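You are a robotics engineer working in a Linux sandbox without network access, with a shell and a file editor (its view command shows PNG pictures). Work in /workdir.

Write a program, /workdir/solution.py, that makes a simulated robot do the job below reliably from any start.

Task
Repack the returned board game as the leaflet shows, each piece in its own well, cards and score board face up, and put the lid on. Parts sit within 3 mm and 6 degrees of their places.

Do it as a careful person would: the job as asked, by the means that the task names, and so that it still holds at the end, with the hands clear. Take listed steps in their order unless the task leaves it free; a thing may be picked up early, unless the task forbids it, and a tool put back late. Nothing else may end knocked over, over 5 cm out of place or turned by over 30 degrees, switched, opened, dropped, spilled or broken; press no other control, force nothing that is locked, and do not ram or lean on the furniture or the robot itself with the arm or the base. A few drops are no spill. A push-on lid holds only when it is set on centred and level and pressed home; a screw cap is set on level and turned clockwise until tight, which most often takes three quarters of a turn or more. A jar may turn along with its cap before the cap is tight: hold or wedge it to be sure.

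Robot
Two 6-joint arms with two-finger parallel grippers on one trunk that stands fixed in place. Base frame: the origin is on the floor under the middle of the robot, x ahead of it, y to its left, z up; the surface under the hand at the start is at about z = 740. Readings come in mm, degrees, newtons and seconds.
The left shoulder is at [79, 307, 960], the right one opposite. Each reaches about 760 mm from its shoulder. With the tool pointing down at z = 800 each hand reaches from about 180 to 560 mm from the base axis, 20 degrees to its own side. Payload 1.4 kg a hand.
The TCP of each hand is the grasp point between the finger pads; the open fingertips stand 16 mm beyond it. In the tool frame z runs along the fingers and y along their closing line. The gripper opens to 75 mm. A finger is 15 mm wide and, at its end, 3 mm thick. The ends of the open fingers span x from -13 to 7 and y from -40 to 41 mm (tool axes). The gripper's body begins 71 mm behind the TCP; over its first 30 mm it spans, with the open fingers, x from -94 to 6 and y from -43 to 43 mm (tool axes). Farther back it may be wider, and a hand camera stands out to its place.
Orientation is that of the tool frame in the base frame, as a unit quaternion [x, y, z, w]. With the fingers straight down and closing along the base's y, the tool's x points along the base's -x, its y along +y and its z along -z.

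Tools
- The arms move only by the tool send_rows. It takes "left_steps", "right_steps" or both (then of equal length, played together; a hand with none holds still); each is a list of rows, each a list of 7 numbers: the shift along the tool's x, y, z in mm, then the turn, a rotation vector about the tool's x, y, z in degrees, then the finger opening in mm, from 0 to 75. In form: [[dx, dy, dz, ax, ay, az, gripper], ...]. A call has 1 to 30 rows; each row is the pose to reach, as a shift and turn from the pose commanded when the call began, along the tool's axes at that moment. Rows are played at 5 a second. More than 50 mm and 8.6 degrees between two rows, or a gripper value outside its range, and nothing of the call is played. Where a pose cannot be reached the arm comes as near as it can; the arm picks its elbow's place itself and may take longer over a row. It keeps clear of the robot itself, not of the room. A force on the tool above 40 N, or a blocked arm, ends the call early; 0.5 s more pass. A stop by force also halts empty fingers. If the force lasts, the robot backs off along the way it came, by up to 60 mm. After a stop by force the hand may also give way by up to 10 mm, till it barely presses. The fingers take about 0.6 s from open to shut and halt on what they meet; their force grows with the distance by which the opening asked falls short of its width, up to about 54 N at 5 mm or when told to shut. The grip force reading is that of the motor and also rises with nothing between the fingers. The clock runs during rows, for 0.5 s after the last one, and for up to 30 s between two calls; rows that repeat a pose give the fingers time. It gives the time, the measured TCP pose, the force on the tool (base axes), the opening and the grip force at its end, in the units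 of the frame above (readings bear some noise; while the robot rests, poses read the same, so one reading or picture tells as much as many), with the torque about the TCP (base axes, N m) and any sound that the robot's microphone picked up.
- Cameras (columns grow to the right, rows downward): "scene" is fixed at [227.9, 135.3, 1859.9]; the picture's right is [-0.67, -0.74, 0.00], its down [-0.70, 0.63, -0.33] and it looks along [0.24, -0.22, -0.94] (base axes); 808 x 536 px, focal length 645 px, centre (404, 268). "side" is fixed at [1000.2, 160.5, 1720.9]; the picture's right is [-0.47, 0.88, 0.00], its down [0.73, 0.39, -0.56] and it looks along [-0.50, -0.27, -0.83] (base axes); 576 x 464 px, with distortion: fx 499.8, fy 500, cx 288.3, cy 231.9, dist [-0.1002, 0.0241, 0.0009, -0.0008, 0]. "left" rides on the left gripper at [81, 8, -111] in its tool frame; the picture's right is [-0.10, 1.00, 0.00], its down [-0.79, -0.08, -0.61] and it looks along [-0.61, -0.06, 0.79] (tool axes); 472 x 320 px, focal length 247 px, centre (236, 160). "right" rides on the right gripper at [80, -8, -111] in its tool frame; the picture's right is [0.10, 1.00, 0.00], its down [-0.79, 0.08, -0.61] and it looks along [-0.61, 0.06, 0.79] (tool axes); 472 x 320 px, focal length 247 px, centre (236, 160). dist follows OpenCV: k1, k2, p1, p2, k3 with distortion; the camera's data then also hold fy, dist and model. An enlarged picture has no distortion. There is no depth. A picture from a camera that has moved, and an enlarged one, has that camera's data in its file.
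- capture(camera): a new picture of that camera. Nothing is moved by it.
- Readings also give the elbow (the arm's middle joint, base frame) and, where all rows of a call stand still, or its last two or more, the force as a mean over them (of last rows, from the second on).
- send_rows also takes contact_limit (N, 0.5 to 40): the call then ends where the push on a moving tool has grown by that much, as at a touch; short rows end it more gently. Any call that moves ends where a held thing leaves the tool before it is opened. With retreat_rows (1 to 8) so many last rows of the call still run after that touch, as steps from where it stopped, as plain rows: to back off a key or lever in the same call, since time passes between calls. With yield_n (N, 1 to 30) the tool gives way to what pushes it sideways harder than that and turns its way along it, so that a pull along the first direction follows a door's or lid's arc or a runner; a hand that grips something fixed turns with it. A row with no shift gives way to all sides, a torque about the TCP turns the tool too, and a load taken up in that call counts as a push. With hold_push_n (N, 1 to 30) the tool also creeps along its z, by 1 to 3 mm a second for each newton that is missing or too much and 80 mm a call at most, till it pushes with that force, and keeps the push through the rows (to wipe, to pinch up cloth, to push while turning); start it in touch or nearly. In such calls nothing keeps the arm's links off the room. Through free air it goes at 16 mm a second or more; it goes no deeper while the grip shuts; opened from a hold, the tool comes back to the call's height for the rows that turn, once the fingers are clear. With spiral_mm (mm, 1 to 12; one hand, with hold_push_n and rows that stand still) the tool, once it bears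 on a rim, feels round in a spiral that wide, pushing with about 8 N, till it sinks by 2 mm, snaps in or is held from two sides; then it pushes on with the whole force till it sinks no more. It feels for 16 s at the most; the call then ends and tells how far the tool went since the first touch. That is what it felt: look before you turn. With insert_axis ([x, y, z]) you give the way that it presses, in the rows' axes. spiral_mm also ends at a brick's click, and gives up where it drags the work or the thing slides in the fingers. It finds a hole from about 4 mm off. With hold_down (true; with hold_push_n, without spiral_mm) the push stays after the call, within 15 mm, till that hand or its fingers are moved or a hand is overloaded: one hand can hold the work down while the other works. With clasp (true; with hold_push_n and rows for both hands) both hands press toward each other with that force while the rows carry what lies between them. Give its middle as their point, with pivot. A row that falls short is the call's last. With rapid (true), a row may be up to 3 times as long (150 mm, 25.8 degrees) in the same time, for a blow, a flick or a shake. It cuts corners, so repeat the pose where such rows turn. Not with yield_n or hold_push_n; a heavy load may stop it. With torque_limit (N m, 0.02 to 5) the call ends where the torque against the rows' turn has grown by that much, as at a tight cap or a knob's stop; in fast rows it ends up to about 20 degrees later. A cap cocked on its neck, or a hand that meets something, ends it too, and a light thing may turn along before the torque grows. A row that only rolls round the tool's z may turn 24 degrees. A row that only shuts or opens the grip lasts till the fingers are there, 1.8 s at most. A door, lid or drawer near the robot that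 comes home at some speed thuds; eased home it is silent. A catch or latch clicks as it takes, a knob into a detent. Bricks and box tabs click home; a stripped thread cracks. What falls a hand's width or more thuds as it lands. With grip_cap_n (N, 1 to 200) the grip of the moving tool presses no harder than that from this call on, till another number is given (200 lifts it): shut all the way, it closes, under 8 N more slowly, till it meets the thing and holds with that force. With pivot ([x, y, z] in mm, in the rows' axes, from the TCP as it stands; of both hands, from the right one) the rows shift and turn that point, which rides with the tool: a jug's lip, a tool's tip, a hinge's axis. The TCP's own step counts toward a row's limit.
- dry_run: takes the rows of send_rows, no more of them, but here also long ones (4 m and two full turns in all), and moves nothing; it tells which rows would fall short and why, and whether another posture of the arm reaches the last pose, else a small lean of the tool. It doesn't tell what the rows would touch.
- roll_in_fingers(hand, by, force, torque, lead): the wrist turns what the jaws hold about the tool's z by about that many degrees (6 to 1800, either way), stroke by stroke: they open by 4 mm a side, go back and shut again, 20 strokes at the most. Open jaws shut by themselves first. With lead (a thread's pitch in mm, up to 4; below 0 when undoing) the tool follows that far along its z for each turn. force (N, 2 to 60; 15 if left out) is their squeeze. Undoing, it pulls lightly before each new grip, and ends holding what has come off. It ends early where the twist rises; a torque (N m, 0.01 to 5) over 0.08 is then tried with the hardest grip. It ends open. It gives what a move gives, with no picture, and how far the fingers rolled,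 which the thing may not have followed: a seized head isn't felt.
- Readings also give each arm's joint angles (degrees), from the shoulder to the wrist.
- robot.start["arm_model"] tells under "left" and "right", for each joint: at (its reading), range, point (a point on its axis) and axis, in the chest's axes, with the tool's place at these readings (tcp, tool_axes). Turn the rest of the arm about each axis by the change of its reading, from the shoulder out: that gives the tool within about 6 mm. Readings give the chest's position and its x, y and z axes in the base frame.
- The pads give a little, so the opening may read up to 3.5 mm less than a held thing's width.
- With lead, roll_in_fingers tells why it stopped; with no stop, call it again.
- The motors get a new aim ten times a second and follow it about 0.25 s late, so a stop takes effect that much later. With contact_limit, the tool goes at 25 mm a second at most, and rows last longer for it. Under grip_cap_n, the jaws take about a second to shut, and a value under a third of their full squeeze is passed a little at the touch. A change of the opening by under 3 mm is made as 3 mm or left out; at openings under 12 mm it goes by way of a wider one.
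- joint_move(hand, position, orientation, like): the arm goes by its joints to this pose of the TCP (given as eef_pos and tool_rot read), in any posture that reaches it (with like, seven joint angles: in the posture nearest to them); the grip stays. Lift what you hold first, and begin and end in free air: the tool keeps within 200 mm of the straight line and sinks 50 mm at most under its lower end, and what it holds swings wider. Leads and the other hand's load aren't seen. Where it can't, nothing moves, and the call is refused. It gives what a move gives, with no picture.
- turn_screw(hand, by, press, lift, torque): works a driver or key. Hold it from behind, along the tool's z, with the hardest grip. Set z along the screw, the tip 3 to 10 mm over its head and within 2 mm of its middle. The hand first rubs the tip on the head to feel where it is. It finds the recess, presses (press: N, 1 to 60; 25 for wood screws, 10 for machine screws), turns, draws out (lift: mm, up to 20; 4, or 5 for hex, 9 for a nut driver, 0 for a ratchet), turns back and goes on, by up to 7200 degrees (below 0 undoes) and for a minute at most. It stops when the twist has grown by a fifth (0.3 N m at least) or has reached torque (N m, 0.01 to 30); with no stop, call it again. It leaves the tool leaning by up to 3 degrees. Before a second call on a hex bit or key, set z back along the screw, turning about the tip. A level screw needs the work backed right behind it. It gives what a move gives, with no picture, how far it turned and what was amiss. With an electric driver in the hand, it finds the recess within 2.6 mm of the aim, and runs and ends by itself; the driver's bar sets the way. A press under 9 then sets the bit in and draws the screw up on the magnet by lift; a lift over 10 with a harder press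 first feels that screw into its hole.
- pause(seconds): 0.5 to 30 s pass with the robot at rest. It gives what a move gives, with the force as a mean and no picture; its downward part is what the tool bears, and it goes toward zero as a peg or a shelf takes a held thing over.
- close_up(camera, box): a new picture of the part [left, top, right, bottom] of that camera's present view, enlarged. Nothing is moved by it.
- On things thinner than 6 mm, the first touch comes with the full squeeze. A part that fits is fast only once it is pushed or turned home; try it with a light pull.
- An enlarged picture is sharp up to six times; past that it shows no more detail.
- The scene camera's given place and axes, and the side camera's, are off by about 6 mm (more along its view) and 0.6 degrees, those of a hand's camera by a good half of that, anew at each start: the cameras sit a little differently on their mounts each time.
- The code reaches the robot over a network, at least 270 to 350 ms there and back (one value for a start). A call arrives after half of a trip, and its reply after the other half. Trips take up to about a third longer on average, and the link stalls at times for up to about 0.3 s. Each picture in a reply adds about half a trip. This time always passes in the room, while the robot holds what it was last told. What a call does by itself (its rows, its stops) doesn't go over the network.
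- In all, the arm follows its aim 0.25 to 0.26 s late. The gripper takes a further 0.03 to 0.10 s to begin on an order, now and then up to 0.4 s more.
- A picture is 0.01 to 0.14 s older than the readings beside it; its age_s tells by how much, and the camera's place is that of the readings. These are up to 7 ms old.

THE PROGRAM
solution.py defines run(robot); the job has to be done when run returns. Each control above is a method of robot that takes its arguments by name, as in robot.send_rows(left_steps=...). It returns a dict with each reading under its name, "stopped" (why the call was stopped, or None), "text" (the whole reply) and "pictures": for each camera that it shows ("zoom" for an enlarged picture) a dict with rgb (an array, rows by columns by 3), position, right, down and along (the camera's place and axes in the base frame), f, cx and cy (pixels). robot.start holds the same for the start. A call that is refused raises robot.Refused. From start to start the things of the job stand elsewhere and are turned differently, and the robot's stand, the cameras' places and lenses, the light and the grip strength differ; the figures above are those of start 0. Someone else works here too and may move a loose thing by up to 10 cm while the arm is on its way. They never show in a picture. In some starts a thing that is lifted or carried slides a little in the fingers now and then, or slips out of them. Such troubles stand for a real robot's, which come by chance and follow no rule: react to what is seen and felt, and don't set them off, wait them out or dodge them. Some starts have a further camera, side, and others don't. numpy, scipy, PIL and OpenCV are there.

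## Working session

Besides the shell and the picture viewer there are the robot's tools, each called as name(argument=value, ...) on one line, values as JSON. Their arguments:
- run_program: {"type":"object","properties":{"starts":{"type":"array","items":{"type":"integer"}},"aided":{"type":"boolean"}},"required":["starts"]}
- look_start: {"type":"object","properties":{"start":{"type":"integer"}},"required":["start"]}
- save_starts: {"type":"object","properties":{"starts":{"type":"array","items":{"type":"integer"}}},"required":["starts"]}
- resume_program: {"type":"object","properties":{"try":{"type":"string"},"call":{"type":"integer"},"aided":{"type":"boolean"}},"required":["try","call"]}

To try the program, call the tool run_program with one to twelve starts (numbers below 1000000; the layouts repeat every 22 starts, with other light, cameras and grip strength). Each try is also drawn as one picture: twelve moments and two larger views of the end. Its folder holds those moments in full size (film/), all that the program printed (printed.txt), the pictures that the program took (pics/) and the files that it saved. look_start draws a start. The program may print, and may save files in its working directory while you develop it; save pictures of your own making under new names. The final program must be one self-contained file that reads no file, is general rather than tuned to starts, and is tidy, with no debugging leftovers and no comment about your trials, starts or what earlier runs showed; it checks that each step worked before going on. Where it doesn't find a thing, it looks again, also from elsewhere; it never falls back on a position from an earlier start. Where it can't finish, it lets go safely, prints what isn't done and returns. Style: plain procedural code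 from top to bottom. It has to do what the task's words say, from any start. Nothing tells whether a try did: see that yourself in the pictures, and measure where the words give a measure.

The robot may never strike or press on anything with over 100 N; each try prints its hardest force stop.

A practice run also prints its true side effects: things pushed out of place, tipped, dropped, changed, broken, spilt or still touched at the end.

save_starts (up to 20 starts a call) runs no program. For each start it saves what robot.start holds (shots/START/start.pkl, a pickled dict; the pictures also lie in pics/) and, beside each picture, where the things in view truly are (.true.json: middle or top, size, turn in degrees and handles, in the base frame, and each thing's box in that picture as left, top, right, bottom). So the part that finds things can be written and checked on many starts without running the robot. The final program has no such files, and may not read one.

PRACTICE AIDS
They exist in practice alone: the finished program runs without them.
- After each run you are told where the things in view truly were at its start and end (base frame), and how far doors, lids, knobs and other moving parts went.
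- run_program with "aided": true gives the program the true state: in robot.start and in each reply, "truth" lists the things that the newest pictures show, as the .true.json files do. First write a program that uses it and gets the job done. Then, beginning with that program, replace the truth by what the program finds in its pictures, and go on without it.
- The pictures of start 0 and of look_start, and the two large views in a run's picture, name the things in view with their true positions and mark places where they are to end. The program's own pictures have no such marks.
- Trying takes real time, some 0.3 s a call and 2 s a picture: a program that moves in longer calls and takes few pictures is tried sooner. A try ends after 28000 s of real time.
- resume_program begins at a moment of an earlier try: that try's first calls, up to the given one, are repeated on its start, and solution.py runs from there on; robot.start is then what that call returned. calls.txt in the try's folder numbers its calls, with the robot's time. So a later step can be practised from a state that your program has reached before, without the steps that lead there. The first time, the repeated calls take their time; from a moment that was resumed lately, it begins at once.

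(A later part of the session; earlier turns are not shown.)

run_program(starts=[201,202,203,204,205,206,207,208,209,210,211,212])

```text
start 201: the program ran to its end; ended at 1116 s after 674 calls; force stops 0; side effects: none; picture: runs/092_start201/film.png
truly, at the start (base frame, mm): blue game box middle [338.0, -15.0, 764.0], turned -162.0 degrees; game pawn middle [341.0, 225.0, 756.0], turned 65.0 degrees; game pawn middle [588.0, 23.0, 756.0], turned -6.0 degrees; game pawn middle [435.0, 197.0, 756.0], turned 122.0 degrees; game pawn middle [492.0, 369.0, 756.0], turned 156.0 degrees; game die middle [558.0, 286.0, 749.0], turned 107.0 degrees; game die middle [482.0, 274.0, 749.0], turned 56.0 degrees; sand timer middle [291.0, 355.0, 775.0], turned -19.0 degrees; token tub middle [614.0, 321.0, 753.0], turned 31.0 degrees; card pack middle [656.0, 28.0, 749.0], turned 31.0 degrees; card pack middle [502.0, 445.0, 749.0], turned -164.0 degrees; score board middle [278.0, -187.0, 746.0], turned 172.0 degrees; picture lid middle [571.0, -168.0, 756.0], turned -87.0 degrees
truly, at the end (base frame, mm): blue game box middle [311.0, -6.0, 764.0], turned -91.0 degrees; game pawn middle [269.0, 81.0, 761.0], turned -100.0 degrees; game pawn middle [269.0, 50.0, 761.0], turned -66.0 degrees; game pawn middle [268.0, 19.0, 761.0], turned 63.0 degrees; game pawn middle [267.0, -12.0, 761.0], turned 79.0 degrees; game die middle [259.0, -87.0, 762.0], turned -1.0 degrees; game die middle [260.0, -51.0, 762.0], turned -1.0 degrees; sand timer middle [292.0, -68.0, 761.0], turned 179.0 degrees; token tub middle [340.0, -84.0, 759.0], turned -58.0 degrees; card pack middle [345.0, 57.0, 763.0], turned 88.0 degrees; card pack middle [343.0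, -21.0, 763.0], turned 89.0 degrees; score board middle [342.0, -7.0, 778.0], turned -91.0 degrees; picture lid middle [312.0, -5.0, 774.0], turned -91.0 degrees
Trouble: the tub is not seen in the fingers.
Trouble: the tub is not seen in the fingers.
Trouble: the tub is not where it was.
Trouble: the tub is not where it was.
The game is packed and its lid is on.

start 202: the program ran to its end; ended at 1037 s after 623 calls; force stops 0; side effects: none; picture: runs/092_start202/film.png
truly, at the start (base frame, mm): blue game box middle [462.0, -142.0, 764.0], turned -175.0 degrees; game pawn middle [605.0, 222.0, 756.0], turned -88.0 degrees; game pawn middle [470.0, 172.0, 756.0], turned 140.0 degrees; game pawn middle [552.0, 95.0, 756.0], turned 69.0 degrees; game pawn middle [525.0, 182.0, 756.0], turned 174.0 degrees; game die middle [679.0, -136.0, 749.0], turned -84.0 degrees; game die middle [629.0, -34.0, 749.0], turned 159.0 degrees; sand timer middle [428.0, 38.0, 775.0], turned 66.0 degrees; token tub middle [291.0, -64.0, 753.0], turned 128.0 degrees; card pack middle [514.0, 288.0, 749.0], turned 63.0 degrees; card pack middle [335.0, 261.0, 749.0], turned -159.0 degrees; score board middle [392.0, -364.0, 746.0], turned -50.0 degrees; picture lid middle [594.0, -375.0, 756.0], turned -80.0 degrees
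truly, at the end (base frame, mm): blue game box middle [314.0, -43.0, 764.0], turned -89.0 degrees; game die middle [265.0, -126.0, 762.0], turned 0.0 degrees; game die middle [264.0, -89.0, 762.0], turned 91.0 degrees; sand timer middle [297.0, -105.0, 761.0], turned -179.0 degrees; token tub middle [348.0, -119.0, 759.0], turned 8.0 degrees; card pack middle [345.0, 21.0, 763.0], turned -89.0 degrees; card pack middle [345.0, -57.0, 763.0], turned -89.0 degrees; score board middle [345.0, -43.0, 778.0], turned -89.0 degrees; picture lid middle [315.0, -44.0, 774.0], turned -89.0 degrees
The game is packed and its lid is on.

start 203: the program ran to its end; ended at 1046 s after 645 calls; force stops 0; side effects: none; picture: runs/092_start203/film.png
truly, at the start (base frame, mm): blue game box middle [460.0, 24.0, 764.0], turned -174.0 degrees; game pawn middle [640.0, 166.0, 756.0], turned 39.0 degrees; game pawn middle [556.0, 210.0, 756.0], turned -7.0 degrees; game pawn middle [664.0, 309.0, 756.0], turned 54.0 degrees; game pawn middle [402.0, 301.0, 756.0], turned -106.0 degrees; game die middle [461.0, 216.0, 749.0], turned 132.0 degrees; game die middle [474.0, 167.0, 749.0], turned -23.0 degrees; sand timer middle [590.0, 408.0, 775.0], turned 32.0 degrees; token tub middle [625.0, 224.0, 753.0], turned 102.0 degrees; card pack middle [390.0, 184.0, 749.0], turned 48.0 degrees; card pack middle [533.0, 341.0, 749.0], turned 83.0 degrees; score board middle [352.0, -128.0, 746.0], turned 10.0 degrees; picture lid middle [586.0, -270.0, 756.0], turned -98.0 degrees
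truly, at the end (base frame, mm): blue game box middle [326.0, 0.0, 764.0], turned -90.0 degrees; game pawn middle [281.0, 86.0, 761.0], turned 97.0 degrees; game pawn middle [282.0, 55.0, 761.0], turned 66.0 degrees; game pawn middle [282.0, 24.0, 761.0], turned 7.0 degrees; game pawn middle [282.0, -7.0, 761.0], turned -152.0 degrees; game die middle [276.0, -82.0, 762.0], turned 90.0 degrees; game die middle [277.0, -47.0, 762.0], turned 90.0 degrees; sand timer middle [310.0, -62.0, 761.0], turned -180.0 degrees; token tub middle [358.0, -78.0, 759.0], turned 42.0 degrees; card pack middle [357.0, 64.0, 763.0], turned -89.0 degrees; card pack middle [357.0, -13.0, 763.0], turned 90.0 degrees; score board middle [357.0, 0.0, 778.0], turned -90.0 degrees; picture lid middle [327.0, 0.0, 774.0], turned -89.0 degrees
Trouble: the box is not where it was.
The game is packed and its lid is on.

start 204: the program ran to its end; ended at 1441 s after 816 calls; force stops 0; side effects: none; picture: runs/092_start204/film.png
truly, at the start (base frame, mm): blue game box middle [372.0, -287.0, 764.0], turned -81.0 degrees; game pawn middle [362.0, -111.0, 756.0], turned -17.0 degrees; game pawn middle [521.0, 123.0, 756.0], turned 120.0 degrees; game pawn middle [503.0, 59.0, 756.0], turned -139.0 degrees; game pawn middle [691.0, 314.0, 756.0], turned 8.0 degrees; game die middle [452.0, 58.0, 749.0], turned 158.0 degrees; game die middle [414.0, 156.0, 749.0], turned 163.0 degrees; sand timer middle [279.0, 95.0, 775.0], turned 60.0 degrees; token tub middle [653.0, -84.0, 753.0], turned 166.0 degrees; card pack middle [540.0, -43.0, 749.0], turned 20.0 degrees; card pack middle [662.0, 228.0, 749.0], turned 80.0 degrees; score board middle [474.0, -488.0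, 746.0], turned 175.0 degrees; picture lid middle [716.0, -501.0, 756.0], turned 61.0 degrees
truly, at the end (base frame, mm): blue game box middle [313.0, -43.0, 764.0], turned 89.0 degrees; game pawn middle [354.0, -128.0, 761.0], turned 116.0 degrees; game pawn middle [355.0, -97.0, 761.0], turned -135.0 degrees; game pawn middle [355.0, -65.0, 761.0], turned -169.0 degrees; game pawn middle [356.0, -34.0, 761.0], turned -96.0 degrees; sand timer middle [331.0, 19.0, 761.0], turned 180.0 degrees; token tub middle [280.0, 34.0, 759.0], turned -168.0 degrees; card pack middle [279.0, -107.0, 763.0], turned 89.0 degrees; card pack middle [281.0, -28.0, 763.0], turned -90.0 degrees; score board middle [280.0, -42.0, 778.0], turned 89.0 degrees; picture lid middle [314.0, -43.0, 774.0], turned 89.0 degrees
Trouble: the purple card pack is not where it was.
Trouble: the purple card pack is not where it was.
Trouble: the purple card pack is not where it was.
Trouble: the purple card pack is not where it was.
Trouble: the orange card pack is not held so that it can go into its well.
The game is packed and its lid is on.

start 205: the program ran to its end; ended at 973 s after 595 calls; force stops 0; side effects: none; picture: runs/092_start205/film.png
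truly, at the start (base frame, mm): blue game box middle [580.0, -120.0, 764.0], turned 167.0 degrees; game pawn middle [546.0, 90.0, 756.0], turned 152.0 degrees; game pawn middle [377.0, -43.0, 756.0], turned 109.0 degrees; game pawn middle [434.0, 143.0, 756.0], turned 149.0 degrees; game pawn middle [383.0, 257.0, 756.0], turned -129.0 degrees; game die middle [463.0, 36.0, 749.0], turned 137.0 degrees; game die middle [408.0, -157.0, 749.0], turned -93.0 degrees; sand timer middle [515.0, 17.0, 775.0], turned 14.0 degrees; token tub middle [382.0, 142.0, 753.0], turned 11.0 degrees; card pack middle [662.0, 82.0, 749.0], turned -130.0 degrees; card pack middle [520.0, 385.0, 749.0], turned 15.0 degrees; score board middle [302.0, -349.0, 746.0], turned -73.0 degrees; picture lid middle [579.0, -392.0, 756.0], turned -84.0 degrees
truly, at the end (base frame, mm): blue game box middle [322.0, -2.0, 764.0], turned -93.0 degrees; game pawn middle [282.0, 86.0, 761.0], turned -137.0 degrees; game pawn middle [281.0, 55.0, 761.0], turned 62.0 degrees; game pawn middle [279.0, 24.0, 761.0], turned 101.0 degrees; game pawn middle [277.0, -7.0, 761.0], turned -178.0 degrees; game die middle [267.0, -81.0, 762.0], turned 87.0 degrees; game die middle [270.0, -46.0, 762.0], turned -93.0 degrees; sand timer middle [301.0, -62.0, 761.0], turned 177.0 degrees; token tub middle [349.0, -80.0, 759.0], turned 22.0 degrees; card pack middle [356.0, 61.0, 763.0], turned 88.0 degrees; card pack middle [352.0, -17.0, 763.0], turned -93.0 degrees; score board middle [353.0, -4.0, 778.0], turned -93.0 degrees; picture lid middle [322.0, -2.0, 774.0], turned -93.0 degrees
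The game is packed and its lid is on.

start 206: the program ran to its end; ended at 1187 s after 694 calls; force stops 0; side effects: none; picture: runs/092_start206/film.png
truly, at the start (base frame, mm): blue game box middle [445.0, -60.0, 764.0], turned 97.0 degrees; game pawn middle [583.0, 184.0, 756.0], turned 167.0 degrees; game pawn middle [692.0, -50.0, 756.0], turned 78.0 degrees; game pawn middle [321.0, 244.0, 756.0], turned 61.0 degrees; game pawn middle [550.0, 344.0, 756.0], turned -32.0 degrees; game die middle [561.0, 35.0, 749.0], turned 148.0 degrees; game die middle [499.0, 180.0, 749.0], turned 27.0 degrees; sand timer middle [288.0, -34.0, 775.0], turned -89.0 degrees; token tub middle [601.0, 96.0, 753.0], turned 121.0 degrees; card pack middle [395.0, 154.0, 749.0], turned 148.0 degrees; card pack middle [659.0, 224.0, 749.0], turned -31.0 degrees; score board middle [337.0, -287.0, 746.0], turned -136.0 degrees; picture lid middle [564.0, -336.0, 756.0], turned -72.0 degrees
truly, at the end (base frame, mm): blue game box middle [326.0, -5.0, 764.0], turned -91.0 degrees; game pawn middle [284.0, 81.0, 761.0], turned 17.0 degrees; game pawn middle [283.0, 49.0, 761.0], turned 151.0 degrees; game pawn middle [283.0, 19.0, 761.0], turned 1.0 degrees; game die middle [275.0, -49.0, 762.0], turned 178.0 degrees; game die middle [273.0, -86.0, 762.0], turned -1.0 degrees; sand timer middle [307.0, -67.0, 761.0], turned -1.0 degrees; token tub middle [356.0, -85.0, 759.0], turned -1.0 degrees; card pack middle [358.0, 58.0, 763.0], turned -90.0 degrees; card pack middle [358.0, -20.0, 763.0], turned -91.0 degrees; score board middle [356.0, -5.0, 778.0], turned -91.0 degrees; picture lid middle [326.0, -5.0, 774.0], turned -91.0 degrees
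Trouble: the first die is not seen in the fingers.
The game is packed and its lid is on.

start 207: the program ran to its end; ended at 1220 s after 735 calls; force stops 0; side effects: none; picture: runs/092_start207/film.png
truly, at the start (base frame, mm): blue game box middle [393.0, 31.0, 764.0], turned -175.0 degrees; game pawn middle [366.0, 202.0, 756.0], turned -149.0 degrees; game pawn middle [677.0, -60.0, 756.0], turned 75.0 degrees; game pawn middle [553.0, 308.0, 756.0], turned -80.0 degrees; game pawn middle [510.0, 334.0, 756.0], turned 179.0 degrees; game die middle [613.0, -94.0, 749.0], turned 61.0 degrees; game die middle [550.0, 86.0, 749.0], turned 12.0 degrees; sand timer middle [582.0, 147.0, 775.0], turned -61.0 degrees; token tub middle [648.0, 221.0, 753.0], turned -4.0 degrees; card pack middle [459.0, 257.0, 749.0], turned 21.0 degrees; card pack middle [247.0, 327.0, 749.0], turned 78.0 degrees; score board middle [312.0, -215.0, 746.0], turned 1.0 degrees; picture lid middle [582.0, -299.0, 756.0], turned -102.0 degrees
truly, at the end (base frame, mm): blue game box middle [318.0, -1.0, 764.0], turned -92.0 degrees; game pawn middle [277.0, 86.0, 761.0], turned 134.0 degrees; game pawn middle [275.0, 54.0, 761.0], turned 149.0 degrees; game pawn middle [274.0, 25.0, 761.0], turned -50.0 degrees; game pawn middle [274.0, -6.0, 761.0], turned 43.0 degrees; game die middle [264.0, -81.0, 762.0], turned 178.0 degrees; game die middle [266.0, -46.0, 762.0], turned -2.0 degrees; sand timer middle [298.0, -62.0, 761.0], turned -2.0 degrees; token tub middle [347.0, -81.0, 759.0], turned 100.0 degrees; card pack middle [351.0, 63.0, 763.0], turned -91.0 degrees; card pack middle [349.0, -15.0, 763.0], turned -91.0 degrees; score board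 middle [348.0, -1.0, 778.0], turned -92.0 degrees; picture lid middle [318.0, 0.0, 774.0], turned -91.0 degrees
Trouble: a move ended early: stopped in row 2 (right hand): the held thing left the tool; the commanded pose is now the measured one.
The game is packed and its lid is on.

start 208: the program ran to its end; ended at 1094 s after 658 calls; force stops 0; side effects: none; picture: runs/092_start208/film.png
truly, at the start (base frame, mm): blue game box middle [470.0, -142.0, 764.0], turned 42.0 degrees; game pawn middle [437.0, 148.0, 756.0], turned 125.0 degrees; game pawn middle [253.0, 137.0, 756.0], turned 3.0 degrees; game pawn middle [513.0, 27.0, 756.0], turned 54.0 degrees; game pawn middle [376.0, 306.0, 756.0], turned -91.0 degrees; game die middle [440.0, 50.0, 749.0], turned 127.0 degrees; game die middle [464.0, 191.0, 749.0], turned 163.0 degrees; sand timer middle [647.0, 234.0, 775.0], turned -30.0 degrees; token tub middle [423.0, 359.0, 753.0], turned 83.0 degrees; card pack middle [664.0, -36.0, 749.0], turned -175.0 degrees; card pack middle [550.0, 179.0, 749.0], turned -80.0 degrees; score board middle [441.0, -396.0, 746.0], turned -76.0 degrees; picture lid middle [704.0, -444.0, 756.0], turned 15.0 degrees
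truly, at the end (base frame, mm): blue game box middle [316.0, -7.0, 764.0], turned 90.0 degrees; game pawn middle [359.0, -92.0, 761.0], turned 139.0 degrees; game pawn middle [359.0, -60.0, 761.0], turned -162.0 degrees; game pawn middle [358.0, -29.0, 761.0], turned 145.0 degrees; game pawn middle [358.0, 2.0, 761.0], turned 165.0 degrees; game die middle [366.0, 40.0, 762.0], turned 180.0 degrees; game die middle [366.0, 76.0, 762.0], turned 90.0 degrees; sand timer middle [334.0, 56.0, 761.0], turned 0.0 degrees; token tub middle [284.0, 72.0, 759.0], turned 51.0 degrees; card pack middle [285.0, -70.0, 763.0], turned -90.0 degrees; card pack middle [285.0, 7.0, 763.0], turned 90.0 degrees; score board middle [284.0, -7.0, 778.0], turned 89.0 degrees; picture lid middle [318.0, -7.0, 774.0], turned 90.0 degrees
Trouble: the box is not where it was.
The game is packed and its lid is on.

start 209: the program ran to its end; ended at 1190 s after 679 calls; force stops 0; side effects: none; picture: runs/092_start209/film.png
truly, at the start (base frame, mm): blue game box middle [519.0, 119.0, 764.0], turned 2.0 degrees; game pawn middle [366.0, 105.0, 756.0], turned 101.0 degrees; game pawn middle [590.0, 290.0, 756.0], turned -174.0 degrees; game pawn middle [364.0, 143.0, 756.0], turned -118.0 degrees; game pawn middle [507.0, 432.0, 756.0], turned -82.0 degrees; game die middle [524.0, -22.0, 749.0], turned -171.0 degrees; game die middle [464.0, 2.0, 749.0], turned -99.0 degrees; sand timer middle [663.0, 184.0, 775.0], turned 65.0 degrees; token tub middle [390.0, 310.0, 753.0], turned 86.0 degrees; card pack middle [650.0, 384.0, 749.0], turned 179.0 degrees; card pack middle [691.0, 298.0, 749.0], turned 170.0 degrees; score board middle [460.0, -99.0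, 746.0], turned -166.0 degrees; picture lid middle [588.0, -320.0, 756.0], turned -93.0 degrees
truly, at the end (base frame, mm): blue game box middle [315.0, 36.0, 764.0], turned -90.0 degrees; game pawn middle [272.0, 120.0, 761.0], turned 56.0 degrees; game pawn middle [271.0, 90.0, 761.0], turned 127.0 degrees; game pawn middle [271.0, 59.0, 761.0], turned 166.0 degrees; game pawn middle [271.0, 28.0, 761.0], turned 114.0 degrees; game die middle [266.0, -46.0, 762.0], turned -91.0 degrees; game die middle [265.0, -10.0, 762.0], turned -179.0 degrees; sand timer middle [299.0, -27.0, 761.0], turned -180.0 degrees; token tub middle [346.0, -41.0, 759.0], turned -64.0 degrees; card pack middle [346.0, 100.0, 763.0], turned 90.0 degrees; card pack middle [347.0, 22.0, 763.0], turned 90.0 degrees; score board middle [346.0, 35.0, 778.0], turned -90.0 degrees; picture lid middle [316.0, 36.0, 774.0], turned -90.0 degrees
Trouble: the timer is not held so that it can go into its well.
The game is packed and its lid is on.

start 210: the program ran to its end; ended at 1070 s after 644 calls; force stops 0; side effects: none; picture: runs/092_start210/film.png
truly, at the start (base frame, mm): blue game box middle [384.0, -10.0, 764.0], turned 166.0 degrees; game pawn middle [658.0, 312.0, 756.0], turned -109.0 degrees; game pawn middle [647.0, 402.0, 756.0], turned 10.0 degrees; game pawn middle [334.0, 136.0, 756.0], turned -88.0 degrees; game pawn middle [682.0, 173.0, 756.0], turned -10.0 degrees; game die middle [594.0, -136.0, 749.0], turned -51.0 degrees; game die middle [643.0, -12.0, 749.0], turned 161.0 degrees; sand timer middle [458.0, 417.0, 775.0], turned 70.0 degrees; token tub middle [486.0, 240.0, 753.0], turned 27.0 degrees; card pack middle [568.0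, 126.0, 749.0], turned 174.0 degrees; card pack middle [456.0, 333.0, 749.0], turned 114.0 degrees; score board middle [409.0, -259.0, 746.0], turned -114.0 degrees; picture lid middle [586.0, -282.0, 756.0], turned 87.0 degrees
truly, at the end (base frame, mm): blue game box middle [316.0, -47.0, 764.0], turned 92.0 degrees; game pawn middle [361.0, -131.0, 761.0], turned 162.0 degrees; game pawn middle [360.0, -99.0, 761.0], turned -153.0 degrees; game pawn middle [359.0, -68.0, 761.0], turned -12.0 degrees; game pawn middle [359.0, -38.0, 761.0], turned -93.0 degrees; game die middle [364.0, 1.0, 762.0], turned -88.0 degrees; game die middle [363.0, 37.0, 762.0], turned 93.0 degrees; token tub middle [283.0, 31.0, 759.0], turned -151.0 degrees; card pack middle [286.0, -111.0, 763.0], turned 92.0 degrees; card pack middle [284.0, -33.0, 763.0], turned 91.0 degrees; score board middle [284.0, -49.0, 778.0], turned 91.0 degrees; picture lid middle [317.0, -47.0, 774.0], turned 92.0 degrees
The game is packed and its lid is on.

start 211: the program ran to its end; ended at 1341 s after 791 calls; force stops 0; side effects: none; picture: runs/092_start211/film.png
truly, at the start (base frame, mm): blue game box middle [462.0, -28.0, 764.0], turned 171.0 degrees; game pawn middle [633.0, 381.0, 756.0], turned -45.0 degrees; game pawn middle [542.0, 225.0, 756.0], turned -154.0 degrees; game pawn middle [425.0, 259.0, 756.0], turned -142.0 degrees; game pawn middle [406.0, 158.0, 756.0], turned 103.0 degrees; game die middle [640.0, -109.0, 749.0], turned -4.0 degrees; game die middle [682.0, -57.0, 749.0], turned 174.0 degrees; sand timer middle [361.0, 328.0, 775.0], turned -15.0 degrees; token tub middle [773.0, 262.0, 753.0], turned -39.0 degrees; card pack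 middle [273.0, 272.0, 749.0], turned 94.0 degrees; card pack middle [502.0, 112.0, 749.0], turned -9.0 degrees; score board middle [349.0, -289.0, 746.0], turned -64.0 degrees; picture lid middle [587.0, -359.0, 756.0], turned -83.0 degrees
truly, at the end (base frame, mm): blue game box middle [323.0, 1.0, 764.0], turned -91.0 degrees; game pawn middle [281.0, 89.0, 761.0], turned -46.0 degrees; game pawn middle [282.0, 57.0, 761.0], turned 58.0 degrees; game pawn middle [280.0, 26.0, 761.0], turned 143.0 degrees; game pawn middle [279.0, -5.0, 761.0], turned 28.0 degrees; game die middle [271.0, -42.0, 762.0], turned -1.0 degrees; game die middle [270.0, -79.0, 762.0], turned -1.0 degrees; sand timer middle [304.0, -59.0, 761.0], turned 178.0 degrees; token tub middle [352.0, -77.0, 759.0], turned 33.0 degrees; card pack middle [357.0, 64.0, 763.0], turned 88.0 degrees; card pack middle [354.0, -14.0, 763.0], turned -91.0 degrees; score board middle [354.0, 2.0, 778.0], turned -91.0 degrees; picture lid middle [322.0, 2.0, 774.0], turned -91.0 degrees
Trouble: the tub cannot be gripped as planned.
Trouble: the orange card pack is no longer in its well.
The game is packed and its lid is on.

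start 212: the program ran to its end; ended at 1255 s after 738 calls; force stops 0; side effects: none; picture: runs/092_start212/film.png
truly, at the start (base frame, mm): blue game box middle [589.0, 152.0, 764.0], turned 100.0 degrees; game pawn middle [673.0, 381.0, 756.0], turned -62.0 degrees; game pawn middle [456.0, 195.0, 756.0], turned 31.0 degrees; game pawn middle [373.0, 149.0, 756.0], turned -9.0 degrees; game pawn middle [582.0, 348.0, 756.0], turned -161.0 degrees; game die middle [446.0, 537.0, 749.0], turned 12.0 degrees; game die middle [398.0, 268.0, 749.0], turned -174.0 degrees; sand timer middle [483.0, 360.0, 775.0], turned -108.0 degrees; token tub middle [464.0, 412.0, 753.0], turned 169.0 degrees; card pack middle [403.0, 79.0, 749.0], turned -110.0 degrees; card pack middle [297.0, 512.0, 749.0], turned 40.0 degrees; score board middle [290.0, -63.0, 746.0], turned -75.0 degrees; picture lid middle [562.0, -166.0, 756.0], turned -83.0 degrees
truly, at the end (base frame, mm): blue game box middle [315.0, 0.0, 764.0], turned -90.0 degrees; game pawn middle [272.0, 86.0, 761.0], turned 103.0 degrees; game pawn middle [272.0, 55.0, 761.0], turned -30.0 degrees; game pawn middle [272.0, 24.0, 761.0], turned 51.0 degrees; game pawn middle [271.0, -6.0, 761.0], turned 49.0 degrees; game die middle [265.0, -46.0, 762.0], turned -91.0 degrees; game die middle [264.0, -82.0, 762.0], turned -91.0 degrees; sand timer middle [296.0, -60.0, 761.0], turned 0.0 degrees; token tub middle [345.0, -77.0, 759.0], turned -41.0 degrees; card pack middle [347.0, 63.0, 763.0], turned -90.0 degrees; card pack middle [347.0, -15.0, 763.0], turned -90.0 degrees; score board middle [347.0, 1.0, 778.0], turned -90.0 degrees; picture lid middle [316.0, 1.0, 774.0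], turned -90.0 degrees
Trouble: a move ended early: stopped in row 24 (left hand): the held thing left the tool; the commanded pose is now the measured one.
The game is packed and its lid is on.
```

```bash
cd /workdir; df -h . | tail -1; ls runs | tail -15; wc -l src/*.py; grep -n "TROUBLE\|PACK\|STAGE\|DRAG\|SEAT\|settle\|search\|look\|== state" runs/092_start204/log.txt | grep -v creep | head -120
```

```text
/dev/vda        252G   46G   36G  56% /
090_start1001
090_start2036
091_start1001
092_start201
092_start202
092_start203
092_start204
092_start205
092_start206
092_start207
092_start208
092_start209
092_start210
092_start211
092_start212
   105 src/p0_head.py
   114 src/p1_arm.py
   191 src/p2_things.py
   176 src/p3_belief.py
   381 src/p4_sight.py
   265 src/p5_motion.py
   382 src/p6_search.py
   183 src/p7_plan.py
   485 src/p8_pieces.py
   326 src/p9_box.py
    81 src/pz_run.py
  2689 total
1:search scene box [ 376. -306.  740.] -> box [('box', [0.93]), ('lid', [0.35])]
2:  settle box 0.93 False 0.97 654 [ 373.5 -308.5  740. ]
4:search scene lid [ 718. -528.  756.] -> lid [('lid', [0.78])]
5:  settle lid 0.78 False 0.88 260 [ 718.  -515.5  756. ]
7:search scene score board [ 472. -510.  746.] -> score board [('score board', [0.77])]
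8:  settle score board 0.77 False 0.98 434 [ 472.  -492.5  746. ]
10:search scene tub [ 660. -108.  753.] -> tub [('yellow pawn', [0.4, 0.47]), ('tub', [0.86, 0.4, 0.05])]
11:  settle tub 0.86 True 0.83 134 [658.5 -90.  753. ]
13:search scene orange card pack [544. -66. 749.] -> orange card pack [('orange card pack', [0.87])]
14:  settle orange card pack 0.87 True 1.0 255 [544.   -47.83 749.  ]
16:search scene timer [285.33  78.22 775.  ] -> timer [('timer', [0.87, 0.48]), ('green pawn', [0.49, 0.54])]
17:  settle timer 0.87 True 0.9 130 [285.33  93.81 775.  ]
19:search scene green pawn [ 366. -130.  756.] -> green pawn [('green pawn', [0.93, 0.49])]
20:  settle green pawn 0.93 True 1.0 98 [ 364.5 -115.   756. ]
22:search scene first die [420. 136. 749.] -> first die [('first die', [0.82]), ('second die', [0.82]), ('red pawn', [0.6, 0.47])]
23:  settle first die 0.82 True 0.98 127 [419.25 153.25 749.  ]
25:search scene blue pawn [506.  36. 756.] -> blue pawn [('blue pawn', [0.93, 0.52])]
26:  settle blue pawn 0.93 True 1.0 103 [507.5   54.75 756.  ]
28:search scene second die [458.  38. 749.] -> second die [('second die', [0.74]), ('red pawn', [0.59, 0.46])]
29:  settle second die 0.74 True 0.85 108 [457.25  54.5  749.  ]
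31:search scene red pawn [526. 100. 756.] -> red pawn [('red pawn', [0.9, 0.51])]
32:  settle red pawn 0.9 True 1.0 107 [526.75 119.5  756.  ]
34:search scene yellow pawn [694. 286. 756.] -> yellow pawn [('yellow pawn', [0.95, 0.57])]
35:  settle yellow pawn 0.95 True 1.0 122 [698.5 310.  756. ]
37:search scene purple card pack [670. 204. 749.] -> purple card pack [('purple card pack', [0.49])]
38:  settle purple card pack 0.49 True 0.53 143 [670.   224.44 749.  ]
39:search scene purple card pack [ 772. -306.  749.] -> purple card pack [('purple card pack', [0.24])]
84:search scene purple card pack [670. 222. 749.] -> purple card pack [('purple card pack', [0.48])]
85:  settle purple card pack 0.48 True 0.53 142 [667.73 222.   749.  ]
86:search scene purple card pack [ 766. -294.  749.] -> purple card pack [('purple card pack', [0.25])]
112:== state 71
114:STAGE green pawn 1.8 right [ 530. -400.  756.] t=134/154
117:TROUBLE the purple card pack is not where it was t=154/159
118:search scene purple card pack [670. 222. 749.] -> purple card pack [('purple card pack', [0.48])]
119:  settle purple card pack 0.48 True 0.54 144 [667.73 222.   749.  ]
120:search scene purple card pack [ 766. -294.  749.] -> purple card pack [('purple card pack', [0.25])]
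146:== state 88
148:STAGE green pawn 1.8 right [ 530. -400.  756.] t=176/186
151:TROUBLE the purple card pack is not where it was t=196/193
152:search scene purple card pack [670. 222. 749.] -> purple card pack [('purple card pack', [0.48])]
153:  settle purple card pack 0.48 True 0.54 144 [667.73 222.   749.  ]
154:search scene purple card pack [ 766. -294.  749.] -> purple card pack [('purple card pack', [0.25])]
180:== state 105
182:STAGE green pawn 1.8 right [ 530. -400.  756.] t=218/218
185:TROUBLE the purple card pack is not where it was t=238/225
186:search scene purple card pack [670. 222. 749.] -> purple card pack [('purple card pack', [0.48])]
187:  settle purple card pack 0.48 True 0.53 142 [667.73 222.   749.  ]
188:search scene purple card pack [ 766. -294.  749.] -> purple card pack [('purple card pack', [0.25])]
214:== state 122
216:STAGE green pawn 1.8 right [ 530. -400.  756.] t=260/246
219:TROUBLE the purple card pack is not where it was t=279/251
220:search scene purple card pack [670. 222. 749.] -> purple card pack [('purple card pack', [0.48])]
221:  settle purple card pack 0.48 True 0.54 145 [667.73 222.   749.  ]
222:search scene purple card pack [ 766. -294.  749.] -> purple card pack [('purple card pack', [0.25])]
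253:== state 145
255:STAGE green pawn 1.8 right [ 530. -400.  756.] t=310/279
275:== state 169
277:DRAG box right 50 [ 369.85 -288.57] [310. -40.] 90 [ 60. -74.  48.] 0 0.0 t=359/305
285:DRAGGED True [308.37 -42.36] 89 t=406/324
286:== state 184
287:PACK orange card pack 1.7 right 20.0 t=406/324
303:TROUBLE the orange card pack is not held so that it can go into its well t=431/334
320:== state 202
326:== state 211
327:PACK orange card pack 0.0 right 0.0 t=454/346
350:  look [ 0.32  0.26 -0.51] [0.39 0.22 1.66] [-0.2 -1.3  3.1]
354:  look [ 0.38  0.33 -0.43] [-0.32  0.47 -6.46] [-1.1 -0.6  1.9]
359:SEAT orange card pack True 0.97 [-0.07  0.69 -0.15]  t=489/365
360:== state 237
361:PACK purple card pack inf None None t=489/365
362:STAGE purple card pack 1.5 left [410. 280. 749.] t=489/366
383:== state 262
384:PACK purple card pack 0.0 left 0.0 t=536/383
414:  look [-0.05  0.48  0.1 ] [0.77 0.16 1.39] [0.3 0.4 2. ]
418:  look [0.09 0.21 0.08] [ 0.3   0.03 -4.87] [ 0.1 -0.3  5.4]
423:SEAT purple card pack True 0.89 [0.2  0.4  0.34]  t=579/404
424:== state 292
425:PACK tub inf None None t=579/404
426:STAGE tub 3.1 right [ 410. -240.  753.] t=579/404
450:== state 316
451:PACK tub 1.5 right 10.0 t=626/422
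474:  look [-0.08  1.58  0.5 ] [-0.77  0.73  1.92] [-0.1 -0.8 -3.9]
478:  look [-0.25  1.92  0.5 ] [-0.82  0.69 -5.47] [-1.3 -1.1  1.2]
484:SEAT tub True 0.86 [-1.93  1.34  0.19]  t=667/441
485:== state 345
486:PACK timer inf None None t=667/441
487:STAGE timer 1.7 left [410. 280. 751.] t=667/444
507:== state 371
508:PACK timer 0.0 left 0.0 t=719/462
530:  look [ 0.25  0.57 -0.39] [0.78 0.28 1.67] [0.5 0.6 3. ]
534:  look [ 0.8   0.61 -0.59] [-0.03  0.06 -5.83] [0.8 0.3 3.7]
539:SEAT timer True 0.95 [-1.95 -0.53 -0.56]  t=763/480
540:== state 399
541:PACK first die 1.0 left 20.0 t=763/480
564:  look [ 0.05  0.16 -1.55] [-0.03 -0.41  2.79] [-6.3  5.5  1.3]
568:  look [ 0.32  0.11 -1.4 ] [ 0.72  0.17 -5.68] [-0.7 -0.5  4.3]
573:SEAT first die True 0.99 [0.26 0.24 0.47]  t=800/497
574:== state 427
575:PACK second die 1.1 left 20.0 t=800/497
598:  look [ 0.75 -0.34 -1.14] [-0.09 -0.11  1.58] [-4.9  3.8  1.6]
602:  look [ 1.62 -0.45 -0.98] [ 0.18  0.33 -5.41] [-1.1  1.4  3.5]
607:SEAT second die True 0.99 [0.2  0.24 0.43]  t=837/513
608:== state 455
609:PACK green pawn 0.0 right 0.0 t=837/514
632:  look [-0.02  0.72 -0.65] [-0.28  0.41  1.92] [ 1.  -2.4  2.7]
636:  look [ 0.04  0.94 -0.59] [-0.18  0.56 -5.81] [ 0.6 -0.6  2.1]
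641:SEAT green pawn True 0.93 [ 0.66  1.97 -0.06]  t=884/536
642:== state 484
643:PACK red pawn 0.6 left 10.0 t=884/536
666:  look [ 0.7  -0.88  1.07] [ 0.31 -0.18  2.08] [ 4.7 -7.1 -0.7]
670:  look [ 0.44 -0.9   1.07] [-0.43 -0.36 -6.02] [ 1.9 -1.2  0.4]
675:SEAT red pawn True 0.81 [ 0.34  0.9  -0.04]  t=944/560
676:== state 517
677:PACK blue pawn 0.8 left 10.0 t=944/560
700:  look [0.55 0.25 0.65] [ 1.27 -0.16  1.98] [-0.3  2.7  2.8]
704:  look [0.85 0.75 1.15] [1.62 0.83 2.21] [-1.7  3.9  0.1]
708:  look [1.6  1.29 1.15] [0.3  0.06 2.71] [-4.8  7.3  2. ]
712:  look [0.12 0.31 0.86] [-0.88 -0.63 -4.19] [-4.8  7.5  1.4]
717:SEAT blue pawn True 0.96 [0.8  0.77 0.18]  t=990/581
718:== state 552
```

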